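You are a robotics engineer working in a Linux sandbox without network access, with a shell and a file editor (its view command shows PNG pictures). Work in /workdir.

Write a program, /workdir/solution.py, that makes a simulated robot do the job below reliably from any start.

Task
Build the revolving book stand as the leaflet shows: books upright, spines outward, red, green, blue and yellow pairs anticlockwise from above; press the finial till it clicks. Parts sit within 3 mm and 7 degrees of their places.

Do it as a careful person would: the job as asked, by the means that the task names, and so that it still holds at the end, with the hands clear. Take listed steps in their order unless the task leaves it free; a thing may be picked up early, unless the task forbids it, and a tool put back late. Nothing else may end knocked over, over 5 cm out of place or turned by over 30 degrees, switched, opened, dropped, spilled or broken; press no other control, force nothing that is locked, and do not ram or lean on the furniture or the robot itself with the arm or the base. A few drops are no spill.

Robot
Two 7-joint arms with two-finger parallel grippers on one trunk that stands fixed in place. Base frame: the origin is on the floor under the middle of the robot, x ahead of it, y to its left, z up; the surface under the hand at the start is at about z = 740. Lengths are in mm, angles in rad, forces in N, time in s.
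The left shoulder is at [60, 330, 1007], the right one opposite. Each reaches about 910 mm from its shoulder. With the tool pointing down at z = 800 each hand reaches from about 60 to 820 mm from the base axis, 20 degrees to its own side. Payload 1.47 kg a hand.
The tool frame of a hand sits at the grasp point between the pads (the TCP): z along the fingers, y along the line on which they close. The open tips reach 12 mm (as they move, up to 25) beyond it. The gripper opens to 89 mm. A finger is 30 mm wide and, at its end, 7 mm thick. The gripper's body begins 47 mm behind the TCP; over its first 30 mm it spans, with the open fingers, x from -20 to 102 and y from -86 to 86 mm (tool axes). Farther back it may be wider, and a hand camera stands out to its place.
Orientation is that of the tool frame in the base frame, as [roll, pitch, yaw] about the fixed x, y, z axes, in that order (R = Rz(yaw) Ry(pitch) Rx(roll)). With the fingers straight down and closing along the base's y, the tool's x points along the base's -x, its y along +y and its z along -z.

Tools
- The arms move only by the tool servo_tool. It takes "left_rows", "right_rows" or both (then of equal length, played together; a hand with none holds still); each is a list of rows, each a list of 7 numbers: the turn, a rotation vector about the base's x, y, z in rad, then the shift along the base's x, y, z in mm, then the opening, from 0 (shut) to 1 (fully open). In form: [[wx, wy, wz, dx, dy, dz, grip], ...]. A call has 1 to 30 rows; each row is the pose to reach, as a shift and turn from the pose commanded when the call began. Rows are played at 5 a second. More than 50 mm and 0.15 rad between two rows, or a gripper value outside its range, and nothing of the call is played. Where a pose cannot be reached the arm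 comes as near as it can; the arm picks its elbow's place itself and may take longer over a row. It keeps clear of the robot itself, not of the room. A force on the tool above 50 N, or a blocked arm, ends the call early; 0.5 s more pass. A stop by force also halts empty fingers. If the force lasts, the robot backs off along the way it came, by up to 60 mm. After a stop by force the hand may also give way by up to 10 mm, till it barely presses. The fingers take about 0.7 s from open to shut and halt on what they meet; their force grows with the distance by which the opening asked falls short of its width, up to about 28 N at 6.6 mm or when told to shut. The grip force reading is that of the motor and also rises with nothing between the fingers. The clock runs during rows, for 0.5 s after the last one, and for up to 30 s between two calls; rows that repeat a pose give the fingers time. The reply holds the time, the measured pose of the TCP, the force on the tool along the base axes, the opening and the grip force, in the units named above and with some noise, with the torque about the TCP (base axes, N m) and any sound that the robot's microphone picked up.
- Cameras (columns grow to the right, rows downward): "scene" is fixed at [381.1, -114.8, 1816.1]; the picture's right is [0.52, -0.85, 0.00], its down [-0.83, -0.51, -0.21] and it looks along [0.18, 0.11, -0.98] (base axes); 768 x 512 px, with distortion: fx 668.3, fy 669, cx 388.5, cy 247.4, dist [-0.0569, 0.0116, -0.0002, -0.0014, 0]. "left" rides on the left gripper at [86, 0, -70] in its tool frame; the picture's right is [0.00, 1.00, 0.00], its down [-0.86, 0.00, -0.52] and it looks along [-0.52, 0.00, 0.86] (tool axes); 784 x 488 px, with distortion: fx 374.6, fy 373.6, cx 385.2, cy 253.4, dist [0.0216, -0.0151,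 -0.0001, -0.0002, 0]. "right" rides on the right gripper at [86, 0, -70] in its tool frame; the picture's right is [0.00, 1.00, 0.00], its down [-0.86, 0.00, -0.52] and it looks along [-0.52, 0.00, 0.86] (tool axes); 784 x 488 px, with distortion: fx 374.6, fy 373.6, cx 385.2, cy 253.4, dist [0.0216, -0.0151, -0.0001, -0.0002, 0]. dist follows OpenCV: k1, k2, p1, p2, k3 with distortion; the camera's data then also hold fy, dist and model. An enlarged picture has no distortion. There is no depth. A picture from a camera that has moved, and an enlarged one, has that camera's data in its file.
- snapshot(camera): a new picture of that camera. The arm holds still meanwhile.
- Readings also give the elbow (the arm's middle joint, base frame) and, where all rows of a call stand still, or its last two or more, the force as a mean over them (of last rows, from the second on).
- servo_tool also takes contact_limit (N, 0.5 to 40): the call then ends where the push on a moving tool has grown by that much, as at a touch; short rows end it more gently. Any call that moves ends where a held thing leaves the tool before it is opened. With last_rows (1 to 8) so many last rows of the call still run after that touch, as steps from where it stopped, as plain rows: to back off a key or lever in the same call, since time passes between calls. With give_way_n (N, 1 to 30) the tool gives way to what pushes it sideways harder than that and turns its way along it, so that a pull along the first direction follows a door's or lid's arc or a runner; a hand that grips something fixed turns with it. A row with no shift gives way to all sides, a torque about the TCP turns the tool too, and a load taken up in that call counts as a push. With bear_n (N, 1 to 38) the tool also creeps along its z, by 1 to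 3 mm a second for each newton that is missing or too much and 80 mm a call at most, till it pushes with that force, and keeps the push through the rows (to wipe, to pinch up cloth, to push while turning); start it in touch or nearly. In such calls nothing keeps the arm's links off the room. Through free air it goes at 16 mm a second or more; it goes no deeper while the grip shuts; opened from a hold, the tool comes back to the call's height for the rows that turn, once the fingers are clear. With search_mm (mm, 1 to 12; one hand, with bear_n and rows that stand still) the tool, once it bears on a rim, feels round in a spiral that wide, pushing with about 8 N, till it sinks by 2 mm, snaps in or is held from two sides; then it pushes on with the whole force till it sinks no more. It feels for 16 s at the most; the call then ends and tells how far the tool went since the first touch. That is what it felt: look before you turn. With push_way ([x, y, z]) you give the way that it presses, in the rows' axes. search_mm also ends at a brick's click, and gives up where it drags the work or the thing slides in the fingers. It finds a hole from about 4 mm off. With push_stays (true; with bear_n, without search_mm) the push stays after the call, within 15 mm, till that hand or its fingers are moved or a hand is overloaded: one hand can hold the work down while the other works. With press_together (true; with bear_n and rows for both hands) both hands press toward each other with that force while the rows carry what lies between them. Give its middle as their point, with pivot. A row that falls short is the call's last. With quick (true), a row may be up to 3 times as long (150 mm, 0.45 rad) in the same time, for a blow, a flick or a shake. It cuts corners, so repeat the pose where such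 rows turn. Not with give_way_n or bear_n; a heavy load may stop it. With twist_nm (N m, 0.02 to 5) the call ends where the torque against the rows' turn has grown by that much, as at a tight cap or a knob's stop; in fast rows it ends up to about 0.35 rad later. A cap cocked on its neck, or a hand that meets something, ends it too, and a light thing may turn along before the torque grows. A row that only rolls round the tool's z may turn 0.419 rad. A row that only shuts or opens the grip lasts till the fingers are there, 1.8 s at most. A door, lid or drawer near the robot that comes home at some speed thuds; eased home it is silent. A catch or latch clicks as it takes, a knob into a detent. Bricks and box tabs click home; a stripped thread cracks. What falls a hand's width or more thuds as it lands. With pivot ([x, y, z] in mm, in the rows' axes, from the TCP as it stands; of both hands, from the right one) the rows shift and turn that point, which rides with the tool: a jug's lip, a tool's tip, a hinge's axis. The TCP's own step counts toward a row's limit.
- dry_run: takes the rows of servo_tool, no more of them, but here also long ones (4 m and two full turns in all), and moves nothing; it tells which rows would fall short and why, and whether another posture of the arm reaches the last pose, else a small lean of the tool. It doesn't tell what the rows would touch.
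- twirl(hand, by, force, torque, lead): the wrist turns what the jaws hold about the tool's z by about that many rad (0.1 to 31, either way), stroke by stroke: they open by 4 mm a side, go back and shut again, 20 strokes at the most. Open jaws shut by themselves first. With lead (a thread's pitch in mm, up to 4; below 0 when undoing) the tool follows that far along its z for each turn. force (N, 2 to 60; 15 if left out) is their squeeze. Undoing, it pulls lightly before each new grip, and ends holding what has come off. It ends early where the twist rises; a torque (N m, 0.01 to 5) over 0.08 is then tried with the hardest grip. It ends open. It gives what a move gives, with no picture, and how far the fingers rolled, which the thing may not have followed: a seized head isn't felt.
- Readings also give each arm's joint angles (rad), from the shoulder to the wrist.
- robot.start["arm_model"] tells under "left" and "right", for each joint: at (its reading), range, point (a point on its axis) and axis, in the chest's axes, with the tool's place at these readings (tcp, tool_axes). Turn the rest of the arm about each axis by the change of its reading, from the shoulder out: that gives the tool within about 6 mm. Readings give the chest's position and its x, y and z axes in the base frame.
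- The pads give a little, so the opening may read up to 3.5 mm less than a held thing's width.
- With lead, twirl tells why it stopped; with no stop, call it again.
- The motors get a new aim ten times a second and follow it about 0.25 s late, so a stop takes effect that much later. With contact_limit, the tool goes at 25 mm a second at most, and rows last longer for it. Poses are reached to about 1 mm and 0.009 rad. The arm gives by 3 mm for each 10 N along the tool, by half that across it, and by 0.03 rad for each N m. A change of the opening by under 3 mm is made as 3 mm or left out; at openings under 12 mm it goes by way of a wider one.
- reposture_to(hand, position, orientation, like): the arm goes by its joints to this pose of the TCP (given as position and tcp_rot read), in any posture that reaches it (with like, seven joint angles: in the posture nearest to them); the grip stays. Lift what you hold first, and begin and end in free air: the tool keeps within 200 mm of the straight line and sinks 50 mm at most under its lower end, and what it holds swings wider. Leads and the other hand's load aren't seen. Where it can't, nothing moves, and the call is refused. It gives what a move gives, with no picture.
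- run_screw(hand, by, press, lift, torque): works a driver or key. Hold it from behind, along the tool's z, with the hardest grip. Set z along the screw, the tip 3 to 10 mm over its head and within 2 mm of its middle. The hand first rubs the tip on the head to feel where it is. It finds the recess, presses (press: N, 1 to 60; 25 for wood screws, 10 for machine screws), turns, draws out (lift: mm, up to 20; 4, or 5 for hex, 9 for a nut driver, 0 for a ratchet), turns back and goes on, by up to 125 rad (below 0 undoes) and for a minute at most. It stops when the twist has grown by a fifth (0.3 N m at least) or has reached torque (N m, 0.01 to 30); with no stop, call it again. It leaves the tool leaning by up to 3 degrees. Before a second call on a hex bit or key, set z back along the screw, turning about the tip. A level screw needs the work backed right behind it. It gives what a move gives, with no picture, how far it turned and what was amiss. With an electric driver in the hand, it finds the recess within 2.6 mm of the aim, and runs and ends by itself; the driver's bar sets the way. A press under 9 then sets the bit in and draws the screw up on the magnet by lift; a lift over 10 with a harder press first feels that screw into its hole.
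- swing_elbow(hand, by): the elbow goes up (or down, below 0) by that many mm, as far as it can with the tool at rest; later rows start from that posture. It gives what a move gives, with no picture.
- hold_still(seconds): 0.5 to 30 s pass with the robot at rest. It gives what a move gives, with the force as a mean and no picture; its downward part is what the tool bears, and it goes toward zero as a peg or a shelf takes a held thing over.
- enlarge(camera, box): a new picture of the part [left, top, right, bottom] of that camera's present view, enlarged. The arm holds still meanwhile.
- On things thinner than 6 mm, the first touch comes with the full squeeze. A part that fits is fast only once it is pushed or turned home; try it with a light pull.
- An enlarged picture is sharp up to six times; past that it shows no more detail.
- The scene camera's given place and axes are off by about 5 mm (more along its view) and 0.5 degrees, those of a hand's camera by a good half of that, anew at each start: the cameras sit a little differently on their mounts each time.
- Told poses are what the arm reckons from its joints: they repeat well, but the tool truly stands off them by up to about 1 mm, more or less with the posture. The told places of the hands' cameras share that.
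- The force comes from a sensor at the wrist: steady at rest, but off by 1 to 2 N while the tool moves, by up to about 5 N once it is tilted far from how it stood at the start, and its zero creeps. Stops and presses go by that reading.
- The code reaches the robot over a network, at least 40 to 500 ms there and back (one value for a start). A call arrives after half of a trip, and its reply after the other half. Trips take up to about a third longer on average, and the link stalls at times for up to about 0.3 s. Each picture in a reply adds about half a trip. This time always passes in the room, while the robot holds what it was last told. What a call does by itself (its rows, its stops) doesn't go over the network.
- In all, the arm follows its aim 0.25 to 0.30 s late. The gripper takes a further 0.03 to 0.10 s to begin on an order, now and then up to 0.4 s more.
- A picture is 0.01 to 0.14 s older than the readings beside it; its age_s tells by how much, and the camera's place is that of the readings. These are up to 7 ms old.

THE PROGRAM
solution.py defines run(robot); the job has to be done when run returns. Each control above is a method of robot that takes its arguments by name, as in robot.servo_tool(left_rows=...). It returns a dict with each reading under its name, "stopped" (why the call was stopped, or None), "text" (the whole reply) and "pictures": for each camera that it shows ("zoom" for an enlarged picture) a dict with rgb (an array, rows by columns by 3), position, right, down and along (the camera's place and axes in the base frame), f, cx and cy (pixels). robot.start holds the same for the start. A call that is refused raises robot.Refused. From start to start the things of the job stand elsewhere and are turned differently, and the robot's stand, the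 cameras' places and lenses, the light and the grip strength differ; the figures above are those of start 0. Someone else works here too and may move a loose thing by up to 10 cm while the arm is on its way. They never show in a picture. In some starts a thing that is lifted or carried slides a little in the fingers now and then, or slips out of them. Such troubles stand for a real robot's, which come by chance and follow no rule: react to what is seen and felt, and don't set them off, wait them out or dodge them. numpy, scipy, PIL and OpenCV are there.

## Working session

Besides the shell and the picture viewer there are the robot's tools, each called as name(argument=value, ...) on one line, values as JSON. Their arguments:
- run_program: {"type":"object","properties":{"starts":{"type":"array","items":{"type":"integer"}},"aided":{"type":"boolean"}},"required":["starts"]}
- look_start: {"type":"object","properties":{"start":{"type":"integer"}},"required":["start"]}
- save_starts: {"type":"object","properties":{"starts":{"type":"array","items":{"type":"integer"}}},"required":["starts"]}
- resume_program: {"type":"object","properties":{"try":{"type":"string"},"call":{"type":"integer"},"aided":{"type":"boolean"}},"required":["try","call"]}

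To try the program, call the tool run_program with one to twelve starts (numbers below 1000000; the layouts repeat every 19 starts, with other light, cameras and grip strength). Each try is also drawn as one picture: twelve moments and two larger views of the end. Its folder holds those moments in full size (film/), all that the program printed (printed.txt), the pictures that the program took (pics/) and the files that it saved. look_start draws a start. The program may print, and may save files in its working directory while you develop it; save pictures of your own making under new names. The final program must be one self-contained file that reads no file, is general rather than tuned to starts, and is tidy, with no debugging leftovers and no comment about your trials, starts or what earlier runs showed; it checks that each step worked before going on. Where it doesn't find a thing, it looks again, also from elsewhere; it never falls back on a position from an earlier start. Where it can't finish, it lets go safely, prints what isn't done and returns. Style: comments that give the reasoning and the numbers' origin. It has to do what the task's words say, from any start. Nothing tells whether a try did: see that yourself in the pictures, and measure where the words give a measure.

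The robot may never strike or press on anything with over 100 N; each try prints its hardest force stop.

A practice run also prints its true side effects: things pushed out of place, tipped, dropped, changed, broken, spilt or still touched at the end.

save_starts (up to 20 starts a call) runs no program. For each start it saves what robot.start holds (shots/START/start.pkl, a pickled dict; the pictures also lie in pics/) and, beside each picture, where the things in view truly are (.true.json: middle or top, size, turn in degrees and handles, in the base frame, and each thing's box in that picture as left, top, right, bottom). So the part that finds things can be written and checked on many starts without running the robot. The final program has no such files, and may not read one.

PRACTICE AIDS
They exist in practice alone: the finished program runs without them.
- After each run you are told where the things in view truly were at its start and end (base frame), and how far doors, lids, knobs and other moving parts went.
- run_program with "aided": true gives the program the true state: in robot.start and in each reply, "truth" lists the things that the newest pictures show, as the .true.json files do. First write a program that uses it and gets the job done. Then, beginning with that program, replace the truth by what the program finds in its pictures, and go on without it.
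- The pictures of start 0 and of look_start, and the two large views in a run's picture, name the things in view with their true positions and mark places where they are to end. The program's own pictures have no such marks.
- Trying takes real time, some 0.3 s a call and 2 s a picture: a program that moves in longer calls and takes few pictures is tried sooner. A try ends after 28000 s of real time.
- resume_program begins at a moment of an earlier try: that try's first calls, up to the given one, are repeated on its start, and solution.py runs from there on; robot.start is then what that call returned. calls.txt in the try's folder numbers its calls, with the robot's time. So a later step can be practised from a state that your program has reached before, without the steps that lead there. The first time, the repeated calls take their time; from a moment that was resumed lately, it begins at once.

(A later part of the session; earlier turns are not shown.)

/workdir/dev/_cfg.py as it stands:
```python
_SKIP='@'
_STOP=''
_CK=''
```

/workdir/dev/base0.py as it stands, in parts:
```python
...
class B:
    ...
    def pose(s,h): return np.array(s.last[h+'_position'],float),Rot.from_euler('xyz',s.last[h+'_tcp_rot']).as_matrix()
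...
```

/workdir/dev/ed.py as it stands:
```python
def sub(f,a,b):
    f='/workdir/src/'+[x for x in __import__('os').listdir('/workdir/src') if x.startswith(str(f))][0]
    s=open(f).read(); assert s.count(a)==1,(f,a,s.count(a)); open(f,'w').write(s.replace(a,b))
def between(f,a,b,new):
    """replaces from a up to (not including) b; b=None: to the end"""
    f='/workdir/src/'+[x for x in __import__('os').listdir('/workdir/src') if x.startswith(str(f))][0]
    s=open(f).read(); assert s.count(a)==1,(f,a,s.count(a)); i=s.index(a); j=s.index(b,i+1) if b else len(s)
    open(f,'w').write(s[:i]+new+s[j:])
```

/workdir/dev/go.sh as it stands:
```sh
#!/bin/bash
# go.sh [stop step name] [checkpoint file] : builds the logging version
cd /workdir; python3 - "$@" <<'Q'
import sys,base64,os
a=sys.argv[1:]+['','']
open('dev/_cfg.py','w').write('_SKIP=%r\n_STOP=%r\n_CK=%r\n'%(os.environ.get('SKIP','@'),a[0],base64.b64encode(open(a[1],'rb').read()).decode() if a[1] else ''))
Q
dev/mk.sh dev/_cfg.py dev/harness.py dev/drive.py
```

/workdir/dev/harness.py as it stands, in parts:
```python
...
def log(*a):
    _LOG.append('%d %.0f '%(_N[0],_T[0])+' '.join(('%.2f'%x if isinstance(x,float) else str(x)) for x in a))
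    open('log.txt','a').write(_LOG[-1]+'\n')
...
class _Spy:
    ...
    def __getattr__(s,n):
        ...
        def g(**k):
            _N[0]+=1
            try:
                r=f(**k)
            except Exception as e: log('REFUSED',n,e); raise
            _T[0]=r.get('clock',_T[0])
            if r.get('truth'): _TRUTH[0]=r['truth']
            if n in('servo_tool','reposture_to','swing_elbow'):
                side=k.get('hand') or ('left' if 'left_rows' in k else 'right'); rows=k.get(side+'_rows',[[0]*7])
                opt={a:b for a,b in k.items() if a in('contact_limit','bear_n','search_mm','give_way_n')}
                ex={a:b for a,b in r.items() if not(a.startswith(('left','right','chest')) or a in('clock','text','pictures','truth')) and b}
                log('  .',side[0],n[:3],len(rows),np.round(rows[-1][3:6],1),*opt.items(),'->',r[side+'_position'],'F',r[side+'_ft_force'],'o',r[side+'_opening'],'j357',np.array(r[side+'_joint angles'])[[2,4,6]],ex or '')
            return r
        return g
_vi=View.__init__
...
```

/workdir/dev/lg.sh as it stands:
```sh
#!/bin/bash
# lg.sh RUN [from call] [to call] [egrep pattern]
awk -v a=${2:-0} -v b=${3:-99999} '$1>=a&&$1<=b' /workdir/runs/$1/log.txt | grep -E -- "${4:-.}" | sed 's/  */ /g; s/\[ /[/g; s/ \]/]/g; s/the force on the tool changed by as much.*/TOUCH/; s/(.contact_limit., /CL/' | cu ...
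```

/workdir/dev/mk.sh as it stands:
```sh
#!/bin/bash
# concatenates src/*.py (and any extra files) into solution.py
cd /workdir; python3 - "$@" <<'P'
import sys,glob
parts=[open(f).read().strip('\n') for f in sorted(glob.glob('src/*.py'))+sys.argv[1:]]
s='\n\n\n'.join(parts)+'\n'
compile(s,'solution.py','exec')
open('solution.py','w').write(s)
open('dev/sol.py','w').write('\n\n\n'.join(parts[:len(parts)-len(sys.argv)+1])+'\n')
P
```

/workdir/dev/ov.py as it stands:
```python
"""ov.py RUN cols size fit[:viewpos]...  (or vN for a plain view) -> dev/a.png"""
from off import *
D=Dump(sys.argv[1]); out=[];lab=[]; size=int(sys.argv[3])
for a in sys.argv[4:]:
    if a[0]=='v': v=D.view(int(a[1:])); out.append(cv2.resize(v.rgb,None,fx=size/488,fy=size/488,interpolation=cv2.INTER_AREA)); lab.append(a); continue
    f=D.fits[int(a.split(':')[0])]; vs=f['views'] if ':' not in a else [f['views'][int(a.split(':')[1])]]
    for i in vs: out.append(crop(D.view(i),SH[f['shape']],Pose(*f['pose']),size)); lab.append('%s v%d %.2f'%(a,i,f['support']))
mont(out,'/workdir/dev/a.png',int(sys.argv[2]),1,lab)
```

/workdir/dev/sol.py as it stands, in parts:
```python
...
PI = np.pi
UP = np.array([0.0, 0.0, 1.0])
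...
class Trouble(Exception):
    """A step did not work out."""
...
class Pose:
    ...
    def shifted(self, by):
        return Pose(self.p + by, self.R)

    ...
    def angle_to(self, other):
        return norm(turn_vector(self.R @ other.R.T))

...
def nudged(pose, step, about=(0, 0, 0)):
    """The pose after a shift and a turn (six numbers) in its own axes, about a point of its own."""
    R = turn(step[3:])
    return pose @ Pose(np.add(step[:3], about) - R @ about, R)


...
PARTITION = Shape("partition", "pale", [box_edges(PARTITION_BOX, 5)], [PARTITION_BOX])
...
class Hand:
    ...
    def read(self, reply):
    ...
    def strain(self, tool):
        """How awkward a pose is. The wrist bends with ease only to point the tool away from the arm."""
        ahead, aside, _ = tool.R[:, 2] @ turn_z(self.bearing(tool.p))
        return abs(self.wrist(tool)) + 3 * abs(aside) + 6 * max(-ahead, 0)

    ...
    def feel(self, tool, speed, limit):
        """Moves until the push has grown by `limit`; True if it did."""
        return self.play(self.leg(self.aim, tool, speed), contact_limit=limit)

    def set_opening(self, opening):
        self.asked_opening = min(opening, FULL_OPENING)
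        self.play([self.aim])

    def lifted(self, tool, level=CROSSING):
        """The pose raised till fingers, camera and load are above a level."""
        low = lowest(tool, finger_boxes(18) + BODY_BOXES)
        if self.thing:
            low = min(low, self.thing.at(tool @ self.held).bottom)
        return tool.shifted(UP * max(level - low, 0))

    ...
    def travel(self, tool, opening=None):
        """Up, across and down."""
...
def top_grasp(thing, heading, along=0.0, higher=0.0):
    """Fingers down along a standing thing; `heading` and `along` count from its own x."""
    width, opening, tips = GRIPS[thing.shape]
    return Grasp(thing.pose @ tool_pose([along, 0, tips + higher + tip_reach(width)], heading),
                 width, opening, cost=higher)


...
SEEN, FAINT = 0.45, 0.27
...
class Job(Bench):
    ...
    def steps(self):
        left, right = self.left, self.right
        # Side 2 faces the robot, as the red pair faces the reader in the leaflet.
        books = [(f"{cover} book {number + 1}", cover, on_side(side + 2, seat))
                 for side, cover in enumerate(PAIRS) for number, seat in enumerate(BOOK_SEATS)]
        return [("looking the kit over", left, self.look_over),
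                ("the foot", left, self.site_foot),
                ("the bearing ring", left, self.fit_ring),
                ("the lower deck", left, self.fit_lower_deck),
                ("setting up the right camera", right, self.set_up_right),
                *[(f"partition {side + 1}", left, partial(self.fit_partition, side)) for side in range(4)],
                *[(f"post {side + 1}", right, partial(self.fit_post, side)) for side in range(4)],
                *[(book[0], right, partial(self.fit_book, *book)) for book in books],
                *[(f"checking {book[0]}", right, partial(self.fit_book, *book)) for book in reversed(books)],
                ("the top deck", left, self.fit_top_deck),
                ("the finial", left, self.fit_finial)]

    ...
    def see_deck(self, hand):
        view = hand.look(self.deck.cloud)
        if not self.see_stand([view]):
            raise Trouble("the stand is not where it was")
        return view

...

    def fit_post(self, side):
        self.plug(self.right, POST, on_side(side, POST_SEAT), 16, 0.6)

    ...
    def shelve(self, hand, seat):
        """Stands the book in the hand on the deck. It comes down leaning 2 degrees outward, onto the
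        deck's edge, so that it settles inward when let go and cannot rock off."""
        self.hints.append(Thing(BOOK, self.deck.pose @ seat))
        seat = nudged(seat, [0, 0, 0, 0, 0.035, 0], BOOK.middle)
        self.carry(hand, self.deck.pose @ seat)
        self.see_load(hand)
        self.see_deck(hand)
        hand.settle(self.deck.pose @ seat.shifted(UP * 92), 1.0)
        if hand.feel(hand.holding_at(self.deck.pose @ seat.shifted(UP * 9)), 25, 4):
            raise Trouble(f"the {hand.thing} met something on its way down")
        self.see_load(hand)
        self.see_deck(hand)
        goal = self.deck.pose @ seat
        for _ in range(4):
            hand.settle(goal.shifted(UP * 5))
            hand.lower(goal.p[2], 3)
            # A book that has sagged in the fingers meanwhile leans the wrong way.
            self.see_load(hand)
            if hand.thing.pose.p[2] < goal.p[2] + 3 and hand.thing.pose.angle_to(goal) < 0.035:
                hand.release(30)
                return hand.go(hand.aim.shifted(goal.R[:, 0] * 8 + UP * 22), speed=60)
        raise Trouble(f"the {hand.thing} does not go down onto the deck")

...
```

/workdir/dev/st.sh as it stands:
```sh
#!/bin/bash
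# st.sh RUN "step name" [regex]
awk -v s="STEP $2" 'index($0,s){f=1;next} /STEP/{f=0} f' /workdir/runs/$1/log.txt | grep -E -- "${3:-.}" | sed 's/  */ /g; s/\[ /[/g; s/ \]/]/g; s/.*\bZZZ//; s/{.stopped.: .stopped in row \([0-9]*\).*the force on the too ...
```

```bash
cd /workdir/dev && python - <<'E'
from ed import *
sub(40,'''                ("the top deck", left,''','''                *[(f"checking partition {side + 1}", left, partial(self.right_partition, side)) for side in range(4)],
                ("the top deck", left,''')
sub(40,'''    def fit_post(self, side):''','''    def right_partition(self, side):
        """A partition has so much play in its slot that a jolt can leave it leaning by 4 degrees, its
        middle 3 mm off. The fingers, closed almost onto its top, set it upright again."""
        hand, name = self.left, f"partition {side + 1}"
        thing = [thing for thing in self.built if thing.shape is PARTITION][side]
        heading = min((0, PI), key=lambda heading: hand.strain(top_grasp(thing, heading)))
        for _ in range(3):
            hand.travel(hand.lifted(top_grasp(thing, heading)), opening=26)
            view = self.see_deck(hand)
            fit = max((self.fit(thing, [view], 0.4, 0.3, 0.008, 0.01, nudged(thing.pose, [0, 0, 0, lean, 0, 0], 4.5 * UP))
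                       for lean in (0, -0.07, 0.07)), key=lambda fit: fit.support)
            if fit.support > SEEN and fit.pose.angle_to(thing.pose) < 0.035:
                return
            # The tips stay 3 mm above the books.
            if hand.feel(top_grasp(thing, heading, higher=19), 25, 4):
                raise Trouble(f"the fingers met something on their way to {name}")
            hand.set_opening(6.5)
            hand.set_opening(26)
        self.flaws[name] = f"{name} does not stand upright"

    def fit_post(self, side):''')
sub(40,"seat.shifted(UP * 9)), 25, 4)","seat.shifted(UP * 16)), 25, 4)")
E
cat drive.py | head -60; python - <<'E'
s=open('/workdir/dev/harness.py').read()
s=s.replace("            return r\n        return g","            if n=='dry_run': log('DRY',len(list(k.values())[0]),np.round(list(k.values())[0][-1],1),r['text'][:150])\n            return r\n        return g")
open('/workdir/dev/harness.py','w').write(s)
E
```

```text
import re as _re, io as _io, zlib as _zl
_SH={s.name:s for s in (FOOT,RING,LOWER_DECK,TOP_DECK,PARTITION,POST,FINIAL,BOOK,LEAFLET,*TRAYS)}
class _P(_pk.Pickler):
    def persistent_id(s,o):
        if isinstance(o,Shape): return o.name
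        if isinstance(o,_Spy): return 'robot'
def _vget(s):
    d=dict(s.__dict__); d.pop('smooth'); d.pop('masks',None); d['rgb']=cv2.imencode('.jpg',s.rgb,[1,95])[1]; return d
def _vset(s,d):
    s.__dict__.update(d); s.rgb=cv2.imdecode(d['rgb'],1); s.smooth=cv2.GaussianBlur(s.rgb.astype(np.float32),(0,0),0.9); s.masks={}
View.__getstate__=_vget; View.__setstate__=_vset
import sys as _sys, types as _ty
_m=_ty.ModuleType('_ck'); _sys.modules['_ck']=_m
for _c in (Job,Hand,View,Pose,Thing,Grasp,Table): _c.__module__='_ck'; setattr(_m,_c.__name__,_c)
def _wrap(cls,name,show):
    f=getattr(cls,name)
    def g(s,*a,**k):
        r=f(s,*a,**k); log(name.upper(),*show(s,r,*a)); return r
    setattr(cls,name,g)
_wrap(Bench,'restock',lambda s,r,*a:['missing',[(k.name,c) for k,c in s.missing() if k in a[2]],len(s.table.fixtures),'; '.join('%s %s %.0f%s'%(t,t.pose.p.round(),np.degrees(t.pose.yaw),'' if t.stands else ' up %s'%t.pose.R[2]) for t in s.loose[::-1] if t.shape in a[2])])
_pick=Bench.pick
def _pick2(s,h,t):
    g=s.trying
    log('PICK',t,ps(t.pose),'up',t.pose.R[2],'bottom',float(t.bottom),*(['grasp',ps(g),'w',float(g.width),'room',float(h.room(s.obstacles(t),g,g.opening)),'cost',float(g.cost),'set',float(g.set_tilt)] if g else []))
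    return _pick(s,h,t)
Bench.pick=_pick2
_wrap(Job,'see_finial',lambda s,r,*a:[float(r)])
_wrap(Bench,'calibrate_on',lambda s,r,h,d:[h.mount.p,np.degrees(turn_vector(h.mount.R))])
_sl=Bench.see_load
def _sl2(s,h):
    was=h.held
    try: _sl(s,h)
    finally: log('SEE_LOAD',h.thing,'n',len(h.trace.edges),'moved',h.held.p-was.p,np.degrees(turn_vector(h.held.R@was.R.T)))
Bench.see_load=_sl2
_wrap(Hand,'lower',lambda s,r,*a:[s.thing,r,s.thing.pose.p,float(a[0])])
_wrap(Hand,'settle',lambda s,r,*a:[ps(a[0].inverse()@s.thing.pose)])
_wrap(Job,'see_book',lambda s,r,*a:[ps(r)])
_att=Job.attempt
def _attempt(s,name,hand,step):
    if name==_STOP: raise SystemExit
    if _re.search(_SKIP,name): return True
    log('STEP',name)
    b=_io.BytesIO(); _P(b).dump((s,name,_N[0])); open('ck_%d.pkl'%_N[0],'wb').write(b.getvalue())
    return _att(s,name,hand,step)
Job.attempt=_attempt
def run(robot):
    robot=_Spy(robot)
    if _CK:
        class U(_pk.Unpickler):
            def persistent_load(s,i): return robot if i=='robot' else _SH[i]
        import base64
        job,first,_N[0]=U(_io.BytesIO(base64.b64decode(_CK))).load()
    else: job,first=Job(robot),None
    try:
        steps=list(job.steps()); k=[n for n,_,_ in steps].index(first) if first else 0
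        if hasattr(job,'work'): job.work(steps[k:])
        else:
            for st in steps[k:]: job.attempt(*st)
    except SystemExit: pass
    except Trouble as t: print(t)
```

```bash
cd /workdir && ls runs/023_start85/ck_68* && dev/go.sh "" runs/023_start85/ck_684.pkl && ls -la solution.py
```

```text
runs/023_start85/ck_680.pkl
runs/023_start85/ck_684.pkl
runs/023_start85/ck_687.pkl
-rw-r--r-- 1 agent agent 4433801 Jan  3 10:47 solution.py
```

resume_program(try="023_start85", call=684)

```text
start 85: the program ran to its end; ended at 1397 s after 199 calls; force stops 0; side effects: none; picture: runs/025_start85/film.png
truly, at the start (base frame, mm): weighted foot middle [383.0, -83.0, 818.0], turned -71.0 degrees; bearing ring middle [490.0, 105.0, 752.0], turned -156.0 degrees; lower deck middle [518.0, 243.0, 795.0], turned -90.0 degrees; top deck middle [352.0, 243.0, 759.0], turned -90.0 degrees; partition middle [305.0, 95.0, 792.0], turned -90.0 degrees; turned post middle [330.0, -241.0, 799.0], turned -90.0 degrees; miniature book middle [505.0, -296.0, 783.0], turned -87.0 degrees; miniature book middle [425.0, -413.0, 783.0], turned -72.0 degrees; partition middle [347.0, 95.0, 792.0], turned -90.0 degrees; turned post middle [330.0, -297.0, 799.0], turned -90.0 degrees; miniature book middle [430.0, -236.0, 783.0], turned 131.0 degrees; miniature book middle [505.0, -412.0, 783.0], turned -86.0 degrees; partition middle [389.0, 95.0, 792.0], turned -90.0 degrees; turned post middle [330.0, -353.0, 799.0], turned -90.0 degrees; miniature book middle [593.0, -366.0, 775.0], turned -157.0 degrees; miniature book middle [505.0, -238.0, 783.0], turned -92.0 degrees
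truly, at the end (base frame, mm): weighted foot middle [383.0, -83.0, 818.0], turned -71.0 degrees; lower deck middle [383.0, -83.0, 813.0], turned -88.0 degrees; top deck middle [383.0, -84.0, 873.0], turned -88.0 degrees; turned post middle [446.0, -16.0, 821.0], turned -88.0 degrees; turned post middle [450.0, -146.0, 821.0], turned 24.0 degrees; miniature book middle [424.0, -127.0, 816.0], turned 1.0 degrees; partition middle [395.0, -40.0, 815.0], turned 92.0 degrees; turned post middle [316.0, -20.0, 821.0], turned 47.0 degrees; miniature book middle [428.0, -74.0, 816.0], turned 91.0 degrees; miniature book middle [427.0, -42.0, 816.0], turned 91.0 degrees; partition middle [427.0, -95.0, 815.0], turned 2.0 degrees; miniature book middle [342.0, -39.0, 816.0], turned -178.0 degrees; miniature book middle [374.0, -38.0, 816.0], turned -178.0 degrees; finial middle [383.0, -83.0, 900.0], turned 83.0 degrees; polishing cloth middle [554.0, -634.0, 767.0], its own corners [[539.0, -619.0, 741.0], [576.0, -727.0, 748.0], [578.0, -575.0, 792.0], [576.0, -516.0, 741.0]], 19% lying open; book board middle [425.0, -325.0, 749.0], turned -90.0 degrees
the finial, attempt 1: the finial is not where it was seen
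the finial, attempt 2: the finial is not where it was seen
```

```bash
cd /workdir && W=170 dev/lg.sh 025_start85 686 712 'STEP|fit#[0-9]+ part|ser 1 |CL' ; W=230 dev/st.sh 025_start85 "the finial" 'PRINT|RESTOCK|PICK|DRY|fit#[0-9]+ finial \[[0-9]+\]' | head -50
```

```text
687 1047 STEP checking partition 1
692 1059 fit#3 partition [1] s=0.93 [427.45 -95.77 770.94] yaw -177.56 lean [-0.21 0.31] step [-0.46 -0.56 -0.27] [0.26 0.18 0.4]
692 1059 fit#4 partition [1] s=0.29 [426.57 -94.81 771.29] yaw -177.67 lean [0.11 -3.55] step [0.24 -1.35 -0.01] [0.39 -0.01 0.29]
692 1059 fit#5 partition [1] s=0.37 [426.67 -96.98 771.37] yaw -177.78 lean [-0.24 4.43] step [0.27 0.23 0.11] [0.36 0.05 0.19]
692 1059 STEP checking partition 2
695 1064 fit#7 partition [2] s=0.54 [397.07 -39.04 772.1] yaw -87.66 lean [-0.97 0.05] step [0.01 0.82 -0.] [0.75 -0.02 0.63]
695 1064 fit#8 partition [2] s=0.36 [395.39 -39.09 772.1] yaw -88.26 lean [3.45 0.24] step [-0.03 -0.23 -0.] [0.34 -0.08 0.03]
695 1064 fit#9 partition [2] s=0.89 [395.48 -39.15 771.92] yaw -87.91 lean [-3.57 -0.78] step [0.66 -0.01 -0.15] [-0.64 0.74 0.38]
697 1069 . l ser 1 [0. 0. 0.] -> [395.3, -39.0, 878.6] F [-0.3, 0.8, -0.6] o 6.00 j357 [0.69 -0.2 -0.56] 
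698 1070 . l ser 1 [0. 0. 0.] -> [395.3, -39.0, 878.5] F [-0.4, 0.9, -0.6] o 26.00 j357 [0.69 -0.2 -0.56] 
703 1074 fit#11 partition [3] s=0.89 [396.95 -39.05 772.88] yaw -88.21 lean [-0.84 -0.2] step [0.19 0.8 -0.03] [0.81 0.24 0.17]
703 1074 fit#12 partition [3] s=0.40 [395.1 -39.08 772.91] yaw -88.36 lean [3.63 0.17] step [-0.01 -0.38 -0.01] [0.34 -0. 0.03]
703 1074 fit#13 partition [3] s=0.47 [397.53 -38.7 773.02] yaw -88.27 lean [-4.49 -0.24] step [-0.18 1.36 -0.02] [0.44 0.17 0.11]
703 1074 STEP checking partition 3
707 1080 fit#15 partition [4] s=1.00 [338.78 -71.95 772.84] yaw -177.83 lean [0.99 0.6] step [-0.82 0.95 -0.17] [0.11 -1.02 0.49]
707 1080 fit#16 partition [4] s=0.66 [338.53 -69.39 772.89] yaw -178.73 lean [1.52 -4.19] step [-0.95 -0.67 -0.21] [-0.67 -1.4 -0.4]
707 1080 fit#17 partition [4] s=0.55 [338.67 -72.24 773.06] yaw -177.71 lean [-0.07 4.03] step [0.04 1.35 -0.03] [-0.44 -0.05 0.61]
707 1080 STEP checking partition 4
711 1086 fit#19 partition [5] s=0.88 [370.42 -127.63 773.46] yaw 92.09 lean [0.12 0.41] step [-0.08 -0.49 0.1] [0.14 -0.05 0.07]
711 1086 fit#20 partition [5] s=0.24 [371.44 -127.38 773.41] yaw 91.88 lean [-3.85 0.17] step [0.07 -1.24 -0.05] [0.17 -0.14 -0.17]
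711 1086 fit#21 partition [5] s=0.42 [369.45 -127.59 773.38] yaw 91.97 lean [4.04 0.51] step [-0.03 0.22 -0.01] [0.05 -0.09 -0.02]
711 1086 STEP the top deck
738 1117 DRY 6 [-0.2 -0.4 -1.5 149.4 99.9 -201.4 0.6] every row is in reach
742 1123 fit#33 finial [12] s=0.92 [550.24 20.54 753.3] yaw -170.58 lean [-78.14 -9.37] step [0.34 -0.27 0.35] [-1.81 0.96 0.]
742 1123 fit#34 finial [12] s=0.30 [540.97 16.05 742.45] yaw -0.10 lean [-2.87 4.08] step [4.78 -0.64 1.43] [-4.08 -2.87 -0.]
742 1123 fit#35 finial [12] s=0.19 [520.96 21.66 755.9] yaw 3.28 lean [82.62 3.3] step [-2.39 4.77 -0.76] [-3.3 0.3 -0.]
742 1123 fit#36 finial [12] s=0.25 [541.27 5.17 752.42] yaw 89.10 lean [0.2 80.49] step [1.37 -3.78 4.03] [-29.38 4.21 0.]
742 1123 fit#37 finial [12] s=0.37 [541.65 12. 751.75] yaw 96.81 lean [-6.55 81.48] step [0.86 -8.64 4.75] [23.31 -0.37 0.]
742 1123 fit#38 finial [12] s=0.91 [550.24 20.53 753.3] yaw -170.68 lean [-78.15 -9.39] step [0.41 -0.22 -1.02] [-9.39 0.96 0.]
742 1123 fit#39 finial [12] s=0.20 [540.24 31.46 754.92] yaw -117.44 lean [-27.15 -61.67] step [-1.2 -1.97 -0.44] [-2.57 1.17 -0.]
742 1123 fit#40 finial [12] s=0.22 [526.31 30.45 754.24] yaw -40.54 lean [49.37 -40.17] step [-0.94 3.64 -2.5] [-19.56 -0.86 0.]
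743 1123 DRY 3 [-0.4 -0.2 0. 40.8 13.4 -171.7 0.4] every row is in reach
746 1129 fit#41 finial [13] s=0.92 [550.89 19.93 752.93] yaw -170.77 lean [-78.21 -9.15] step [0.48 0.64 -0.48] [0.22 0.18 0.]
746 1129 fit#42 finial [13] s=0.37 [540.78 16.26 739.46] yaw -0.00 lean [-0.32 0.16] step [5.62 -1.71 -1.01] [-0.16 -0.32 -0.]
746 1129 fit#43 finial [13] s=0.20 [521.37 19.24 752.54] yaw -6.50 lean [81.19 -6.54] step [0.19 -0.53 0.23] [6.54 -0.38 -0.]
746 1129 fit#44 finial [13] s=0.27 [530.36 7.96 756.42] yaw 62.23 lean [27.58 61.66] step [-3.93 -0.33 2.52] [-2.24 -0.29 0.]
746 1129 fit#45 finial [13] s=0.19 [542.42 7.63 757.26] yaw 119.31 lean [-29.12 60.12] step [-4.57 -1.35 0.85] [0.69 -0.2 -0.]
746 1129 fit#46 finial [13] s=0.92 [550.66 20.45 751.96] yaw -170.19 lean [-78.33 -9.86] step [1.07 0.22 -1.7] [-9.86 -0.04 -0.]
746 1129 fit#47 finial [13] s=0.21 [540.4 29.92 754.02] yaw -117.71 lean [-27.48 -61.62] step [-1.2 -0.71 0.88] [-2.31 0.24 -0.]
746 1129 fit#48 finial [13] s=0.24 [520.95 17.72 754.48] yaw 1.76 lean [86.22 2.08] step [-2.34 1.3 -1.23] [-61.92 0.24 -0.]
747 1129 DRY 3 [-0.4 -0.2 -0. -3. 6.7 -75.3 0.4] every row is in reach
747 1129 PICK finial [550.88 19.95 752.9] yaw -170.78 lean [-78.21 -9.15] up [-0.99 0. -0.13] bottom 740.00 grasp [533.02 15.56 773.8] yaw 99.22 lean [10.32 -21.43] w 31.00 room 14.41 cost 9.63 set 0.40
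755 1147 fit#49 finial [14] s=0.82 [551.29 20.1 752.65] yaw -170.63 lean [-78.3 -9.3] step [0.44 -0.22 -0.09] [0.01 -0.18 0.01]
759 1150 DRY 6 [-0.1 0.1 1.4 52.2 -19.1 -27.1 0.] every row is in reach
775 1180 fit#50 finial [15] s=0.14 [578.96 8.81 750.3] yaw -86.07 lean [3.93 -86.07] step [0.7 -0.23 2.41] [-4.14 0. 0.]
775 1180 fit#51 finial [15] s=0.15 [581.66 -4.59 740.02] yaw 0.00 lean [-0. -0.] step [1.4 -0.35 0.02] [0. -0. 0.]
775 1180 fit#52 finial [15] s=0.11 [569.17 -9.27 751.03] yaw 0.78 lean [83.67 0.78] step [1.04 -4.81 3.05] [-0.78 -0.02 0.]
775 1180 fit#53 finial [15] s=0.10 [577.83 -18.39 752.79] yaw 76.81 lean [12.93 75.69] step [-0.45 -0.47 -0.18] [-16.9 0.01 -0.]
775 1180 fit#54 finial [15] s=0.10 [580.81 -20.37 751.46] yaw 89.53 lean [0.77 84.53] step [0.96 -0.31 -2.3] [30.62 -0. 0.]
775 1180 fit#55 finial [15] s=0.21 [586.83 4.72 752.36] yaw -172.09 lean [-79.85 -7.96] step [-0.77 -6.81 7.24] [-7.96 0.02 -0.]
775 1180 fit#56 finial [15] s=0.11 [583.31 6.02 751.46] yaw -110.64 lean [-20.4 -68.6] step [0.54 0.04 3.46] [-9.42 -0. -0.]
775 1180 fit#57 finial [15] s=0.13 [577.93 11.47 752.85] yaw -81.22 lean [8.5 -79.65] step [-0.36 0.2 -1.88] [21.34 -0. 0.]
775 1180 PRINT the finial,attempt 1: the finial is not where it was seen
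783 1194 RESTOCK missing [] 3 finial [562. 8. 753.] -83 up [-0.99 -0. -0.1]
786 1219 fit#95 finial [20] s=0.82 [562.63 8.62 752.52] yaw -80.91 lean [9.05 -78.43] step [0.62 0.85 -0.11] [-1.82 1.34 0.]
786 1219 fit#96 finial [20] s=0.21 [565.71 -0.28 740.79] yaw 0.12 lean [-3.58 -3.82] step [0.51 5.53 0.24] [3.82 -3.58 0.]
786 1219 fit#97 finial [20] s=0.32 [555.72 -1.51 752.65] yaw 9.11 lean [80.72 9.12] step [-1.58 7.79 5.22] [-9.13 -4.54 0.]
786 1219 fit#98 finial [20] s=0.20 [556.93 -18.31 754.78] yaw 66.45 lean [23.37 65.88] step [-2.09 2.35 0.11] [-6.48 -0.61 -0.]
786 1219 fit#99 finial [20] s=0.23 [574.94 -14.04 754.13] yaw 133.99 lean [-43.78 45.37] step [-1.26 -1.89 1.8] [-14.09 0.9 -0.]
786 1219 fit#100 finial [20] s=0.21 [579.69 0.17 755.09] yaw -177.16 lean [-84.59 -2.85] step [-2.49 -6.25 -1.71] [-2.85 -1.7 0.]
786 1219 fit#101 finial [20] s=0.16 [565.93 6.4 751.7] yaw -104.62 lean [-14.35 -74.34] step [1.01 -1.02 1.25] [-15.47 0.08 0.]
786 1219 fit#102 finial [20] s=0.79 [562.63 8.61 752.53] yaw -80.54 lean [9.07 -78.37] step [0.73 0.85 -1.15] [20.68 1.35 0.]
789 1224 fit#103 finial [21] s=0.00 [562.63 8.62 752.52] yaw -80.88 lean [9.05 -78.43] step [0. 0. 0.] [0. 0. 0.]
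789 1224 fit#104 finial [21] s=0.00 [565.06 -6.57 739.71] yaw -0.00 lean [0. 0.] step [0. 0. 0.] [0. 0. 0.]
789 1224 fit#105 finial [21] s=0.00 [551.06 -6.57 752.11] yaw -0.00 lean [83.7 0.] step [0. 0. 0.] [0. 0. 0.]
789 1224 fit#106 finial [21] s=0.00 [558.06 -18.69 752.11] yaw 60.00 lean [29.8 59.41] step [0. 0. 0.] [0. 0. 0.]
789 1224 fit#107 finial [21] s=0.00 [572.06 -18.69 752.11] yaw 120.00 lean [-29.8 59.41] step [0. 0. 0.] [0. 0. 0.]
789 1224 fit#108 finial [21] s=0.00 [579.06 -6.57 752.11] yaw 180.00 lean [-83.7 0.] step [0. 0. 0.] [0. 0. 0.]
789 1224 fit#109 finial [21] s=0.00 [572.03 5.58 752.1] yaw -119.85 lean [-29.65 -59.55] step [0. 0.01 -0.] [-0.15 0. -0.]
789 1224 fit#110 finial [21] s=0.00 [558.06 5.56 752.11] yaw -60.00 lean [29.8 -59.41] step [0. 0. 0.] [0. 0. 0.]
789 1224 PRINT the finial,attempt 2: the finial is not where it was seen
798 1242 RESTOCK missing [] 3 finial [481. 29. 752.] 2 up [-0.99 0. -0.11]
```

```bash
cd /workdir && W=170 dev/lg.sh 025_start85 756 792 | grep -v 'fit#' | cut -c1-150; cd dev; export OMP_NUM_THREADS=1 OPENBLAS_NUM_THREADS=1; ./mk.sh; python ov.py 025_start85 3 330 v15 v16 v20 v21 v22 v23
```

```text
756 1148 . l ser 2 [-0.5 -0.1 4.] -> [533.2, 15.6, 777.8] F [-0.5, 0.8, -1.3] o 30.80 j357 [0.29 0.5 -1.38] 
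757 1149 . l ser 2 [-1. -0.2 8.] -> [531.4, 15.1, 785.6] F [-0.6, 0.8, -1.2] o 30.80 j357 [0.29 0.5 -1.36] 
758 1150 . l ser 3 [-2. -0.3 15.9] -> [529.9, 15.3, 801.7] F [-0.7, 0.6, -1.1] o 30.80 j357 [0.28 0.48 -1.34] 
759 1150 DRY 6 [-0.1 0.1 1.4 52.2 -19.1 -27.1 0.] every row is in reach
760 1152 . l ser 5 [0. 0. 153.5] -> [529.8, 15.8, 955.4] F [-0.4, 0.6, -1.4] o 30.80 j357 [0.21 0.35 -1.15] 
761 1153 . l swi 1 [0 0 0] -> [529.7, 15.6, 954.9] F [-0.6, 0.7, -1.3] o 30.80 j357 [0.21 0.35 -1.15] 
762 1156 . l ser 12 [52.2 -19.2 0.3] -> [581.6, -4.3, 956.0] F [-0.7, 0.8, -1.2] o 30.80 j357 [-0.11 -0.3 0.82] 
763 1157 . l swi 1 [0 0 0] -> [581.6, -4.2, 955.8] F [-0.5, 0.7, -1.2] o 30.80 j357 [-0.11 -0.3 0.82] 
764 1162 . l ser 20 [0. 0. -98.1] CL6) -> [581.5, -4.3, 856.9] F [-0.5, 0.6, -1.2] o 30.80 j357 [-0.13 -0.37 0.92] 
765 1165 . l ser 12 [0. 0. -58.9] CL6) -> [582.2, -4.3, 798.5] F [-0.5, 0.9, -1.4] o 30.80 j357 [-0.17 -0.41 0.98] 
766 1166 . l ser 2 [0. 0. -2.] -> [582.3, -4.2, 796.3] F [-0.4, 0.9, -1.3] o 30.80 j357 [-0.17 -0.41 0.98] 
766 1166 SETTLE [0.18 0.54 0.04] yaw -0.00 lean [0.19 -0.21]
767 1168 . l ser 7 [0. 0. -9.] CL3) -> [582.1, -4.2, 787.8] F [-0.5, 0.7, -1.2] o 30.80 j357 [-0.17 -0.41 0.99] 
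768 1169 . l ser 2 [0. 0. -9.3] CL6) -> [582.2, -4.2, 778.2] F [-0.6, 0.8, -1.4] o 30.80 j357 [-0.18 -0.41 1.] 
769 1171 . l ser 6 [0. 0. -7.7] CL3) -> [582.1, -4.4, 774.6] F [-0.9, 1.0, -0.2] o 30.80 j357 [-0.18 -0.41 1.] {'stopped': "stopped in row 6 (left han
769 1171 LOWER finial None [580.32 11.26 751.12] 751.00
770 1172 . l ser 1 [0. 0. 0.] -> [582.1, -4.4, 774.5] F [-0.7, 0.9, -0.6] o 40.40 j357 [-0.18 -0.41 1.] 
771 1174 . l ser 4 [0. 0. 30.] -> [581.7, -3.9, 804.3] F [-0.2, 0.9, -0.6] o 40.40 j357 [-0.16 -0.4 0.97] 
772 1175 . l ser 5 [0. 0. 145.3] -> [581.3, -4.7, 950.3] F [-0.5, 0.7, -0.6] o 40.40 j357 [-0.1 -0.31 0.84] 
773 1177 . l swi 1 [0 0 0] -> [581.3, -4.6, 949.8] F [-0.5, 0.8, -0.7] o 40.40 j357 [-0.1 -0.31 0.84] 
774 1180 . l ser 13 [-46.5 5.6 -3.9] -> [535.7, 0.9, 946.1] F [-0.4, 0.9, -0.6] o 31.20 j357 [0.22 -0.09 -0.91] 
775 1180 PRINT the finial, attempt 1: the finial is not where it was seen
776 1184 . l ser 9 [-34.1 -21.3 14.] -> [501.6, -20.2, 960.3] F [-0.4, 1.0, -0.6] o 88.80 j357 [0.39 -0.14 -1.83] 
778 1188 . l ser 12 [53.4 -14.5 -0.1] -> [554.6, -35.0, 959.6] F [-0.6, 0.9, -0.6] o 88.80 j357 [0.16 -0.08 -0.39] 
780 1191 . l ser 12 [16.5 53.2 0.1] -> [571.2, 18.2, 960.3] F [-0.7, 0.9, -0.8] o 88.80 j357 [-0.09 0.04 0.99] 
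782 1194 . l ser 12 [-52.2 18.4 -0.1] -> [519.0, 37.3, 959.6] F [-0.5, 1.1, -0.6] o 88.80 j357 [-0.27 0.08 2.51] 
783 1194 RESTOCK missing [] 3 finial [562. 8. 753.] -83 up [-0.99 -0. -0.1]
784 1218 . l ser 20 [-0.1 -35.3 -11.1] -> [518.8, 2.4, 948.7] F [-0.5, 0.7, -0.7] o 30.80 j357 [0.03 -0.01 -0.13] 
785 1219 . l ser 6 [0. -8.9 -2.8] -> [519.5, -7.5, 945.4] F [-0.6, 0.7, -0.5] o 30.80 j357 [0.13 -0.05 -0.78] 
787 1222 . l ser 3 [45.2 6. 0.1] -> [564.3, -0.7, 945.9] F [-0.8, 0.8, -0.4] o 30.80 j357 [0.11 -0.05 -0.8] 
788 1224 . l ser 5 [0. -0.1 -137.6] -> [564.0, -0.7, 808.0] F [-0.5, 0.9, -0.2] o 30.80 j357 [0.07 -0.05 -0.8] 
789 1224 PRINT the finial, attempt 2: the finial is not where it was seen
790 1229 . l ser 5 [0. 0. 137.7] -> [563.2, -1.0, 946.6] F [-0.7, 1.0, -0.5] o 30.80 j357 [0.09 -0.04 -0.8] 
791 1232 . l ser 15 [-39.4 7.8 13.9] -> [524.8, 6.9, 959.9] F [-0.7, 0.8, -0.5] o 88.40 j357 [0.4 -0.15 -2.62] 
```

View /workdir/dev/a.png

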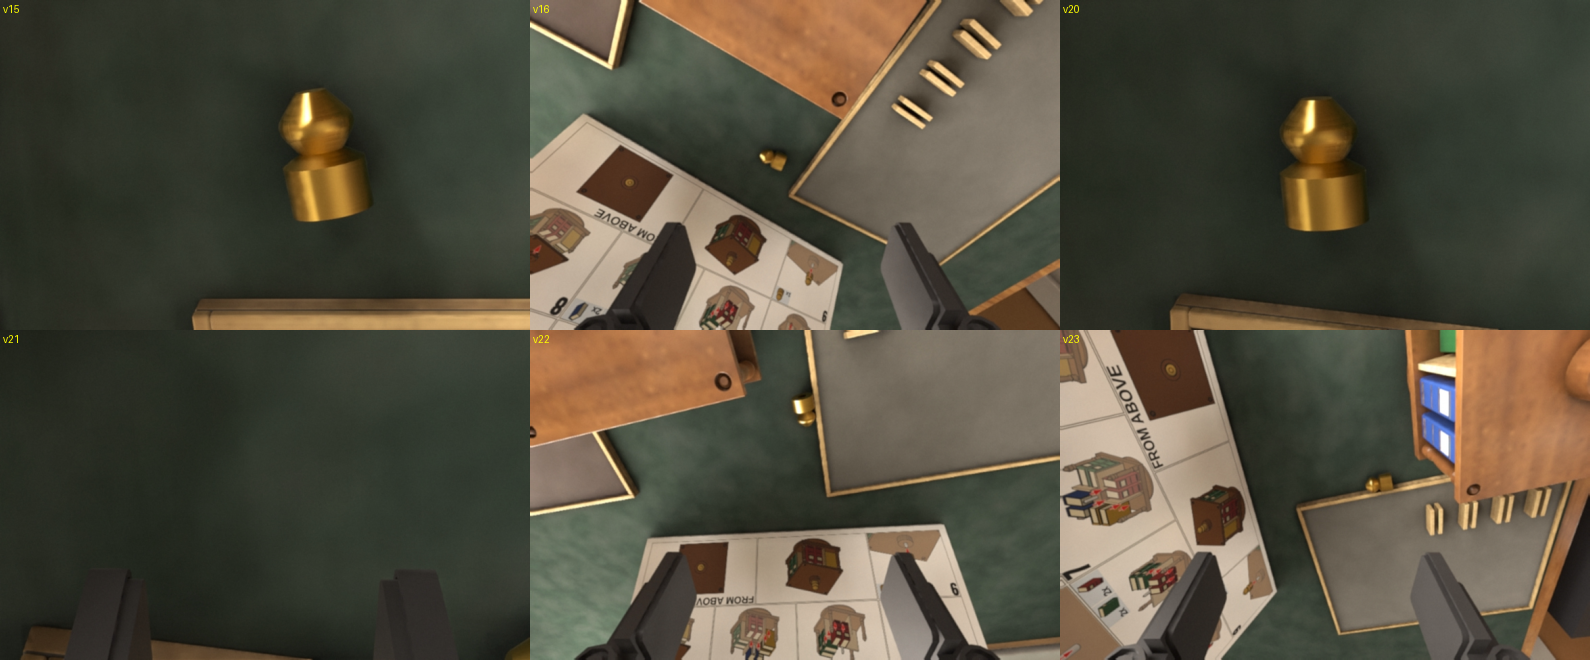

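```bash
cd /workdir && dev/go.sh "blue book 1" runs/023_start75/ck_562.pkl
```

```text
(no output)
```

resume_program(try="023_start75", call=562)

```text
start 75: the program ran to its end; ended at 1160 s after 83 calls; force stops 0; side effects: none; picture: runs/026_start75/film.png
truly, at the start (base frame, mm): weighted foot middle [515.0, -93.0, 818.0], turned 106.0 degrees; bearing ring middle [526.0, 115.0, 752.0], turned 73.0 degrees; lower deck middle [568.0, 243.0, 795.0], turned -90.0 degrees; top deck middle [402.0, 243.0, 759.0], turned -90.0 degrees; partition middle [355.0, 95.0, 792.0], turned -90.0 degrees; turned post middle [380.0, -241.0, 799.0], turned -90.0 degrees; miniature book middle [543.0, -308.0, 783.0], turned -11.0 degrees; miniature book middle [558.0, -372.0, 783.0], turned -1.0 degrees; partition middle [397.0, 95.0, 792.0], turned -90.0 degrees; turned post middle [380.0, -297.0, 799.0], turned -90.0 degrees; miniature book middle [463.0, -238.0, 783.0], turned -94.0 degrees; miniature book middle [540.0, -481.0, 775.0], turned -94.0 degrees; partition middle [439.0, 95.0, 792.0], turned -90.0 degrees; turned post middle [380.0, -353.0, 799.0], turned -90.0 degrees; miniature book middle [466.0, -481.0, 775.0], turned 119.0 degrees; miniature book middle [555.0, -238.0, 783.0], turned -92.0 degrees
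truly, at the end (base frame, mm): weighted foot middle [509.0, -82.0, 818.0], turned 106.0 degrees; bearing ring middle [509.0, -82.0, 762.0], turned 65.0 degrees; lower deck middle [509.0, -81.0, 814.0], turned -88.0 degrees; top deck middle [402.0, 243.0, 759.0], turned -90.0 degrees; partition middle [464.0, -72.0, 816.0], turned 2.0 degrees; turned post middle [572.0, -14.0, 822.0], turned -88.0 degrees; miniature book middle [466.0, -123.0, 816.0], turned -88.0 degrees; miniature book middle [465.0, -91.0, 816.0], turned -88.0 degrees; partition middle [518.0, -37.0, 816.0], turned 92.0 degrees; turned post middle [576.0, -143.0, 821.0], turned 24.0 degrees; miniature book middle [520.0, -126.0, 816.0], turned 2.0 degrees; miniature book middle [551.0, -125.0, 816.0], turned 2.0 degrees; partition middle [553.0, -93.0, 816.0], turned 2.0 degrees; turned post middle [446.0, -149.0, 821.0], turned 105.0 degrees; miniature book middle [466.0, -481.0, 775.0], turned 119.0 degrees; miniature book middle [555.0, -238.0, 783.0], turned -92.0 degrees
```

```bash
cd /workdir && W=420 dev/lg.sh 023_start81 0 9999 'PRINT|RESTOCK'; for r in 77 78 79 80 82 86; do echo $r; W=100 dev/lg.sh 023_start$r 0 9999 'PRINT|RESTOCK missing \[\('; done
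```

```text
16 30 RESTOCK missing [('book', 'yellow')] 2 post [379. -348. 748.] 0; post [379. -461. 743.] 0; post [379. -403. 743.] 0; post [379. -290. 745.] 0; green book [510. -533. 733.] 173; yellow book [463. -345. 741.] -179; red book [556. -345. 741.] -177; red book [437. -530. 735.] -96; blue book [418. -402. 740.] 80; blue book [557. -287. 741.] 178; green book [437. -283. 741.] 16
30 81 RESTOCK missing [] 3 finial [544. -46. 751.] 160 up [-0.99 -0. -0.1]; bearing ring [580. 80. 747.] 0; partition [399. 46. 748.] 90; partition [358. 45. 747.] 90; partition [483. 46. 748.] 91; partition [441. 45. 747.] 90; top deck [404. 193. 749.] -0; lower deck [568. 192. 751.] 0; foot [558. -121. 737.] 0
41 129 RESTOCK missing [] 3 finial [517. -47. 754.] 12 up [-0.99 0. -0.11]; bearing ring [578. 78. 748.] 0; partition [396. 45. 750.] 90; partition [355. 45. 750.] 90; partition [481. 44. 749.] 90; partition [440. 44. 749.] 90; top deck [402. 192. 748.] -0; foot [556. -122. 740.] -0; lower deck [568. 192. 748.] -0
92 253 PRINT the lower deck, attempt 1: the finial is not where it was seen
100 270 RESTOCK missing [('book', 'yellow')] 3 finial [545. -37. 752.] 171 up [-0.99 -0. -0.11]; bearing ring [472. -118. 757.] -0; partition [397. 45. 748.] 90; partition [355. 45. 750.] 90; partition [481. 44. 748.] 90; partition [439. 45. 748.] 90; top deck [402. 192. 748.] -0; foot [472. -118. 740.] 0; lower deck [568. 192. 748.] -0; post [379. -348. 748.] 0; post [379. -461. 743.] 0; post [379. -403. 743.] 0; po
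115 327 PRINT the lower deck, attempt 2: the finial slipped out of the fingers
123 341 RESTOCK missing [('book', 'yellow')] 3 finial [529. 39. 759.] -150 up [-1. -0. -0.1]; bearing ring [472. -118. 757.] -0; partition [397. 45. 748.] 90; partition [355. 45. 750.] 90; partition [481. 45. 748.] 90; partition [438. 45. 748.] 90; top deck [402. 192. 748.] -0; foot [472. -118. 740.] 0; lower deck [568. 192. 748.] -0; post [379. -348. 748.] 0; post [379. -461. 743.] 0; post [379. -403. 743.] 0; post 
210 531 RESTOCK missing [('book', 'yellow')] 3 post [381. -458. 748.] 0; post [382. -290. 750.] 0; post [382. -346. 750.] 0; post [381. -402. 749.] 0; yellow book [464. -345. 746.] -179; green book [510. -531. 737.] 173; red book [556. -345. 746.] -177; blue book [557. -287. 746.] 178; blue book [419. -400. 746.] 81; red book [437. -528. 738.] -96; green book [440. -283. 746.] 16
707 1356 PRINT yellow book 2, attempt 1: no yellow book is in sight
715 1371 RESTOCK missing [('book', 'yellow')] 3 finial [529. 373. 751.] 0 up [-1. 0. -0.]; top deck [402. 192. 748.] -0
727 1406 RESTOCK missing [] 3 yellow book [543. -438. 746.] 2; finial [529. 373. 751.] 0 up [-1. 0. -0.]; top deck [402. 192. 748.] -0
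77
56 170 PRINT the foot, attempt 1: the foot is not where it was seen
78
79
16 32 RESTOCK missing [('book', 'blue')] 2 post [426. -408. 744.] -0; post [426. -352. 745.] 0; post
80
82
91 250 PRINT the bearing ring, attempt 1: the foot is not where it was
86
```

```bash
cd /workdir && dev/go.sh && mkdir -p keep/src_027 && cp src/* keep/src_027/
```

```text
(no output)
```

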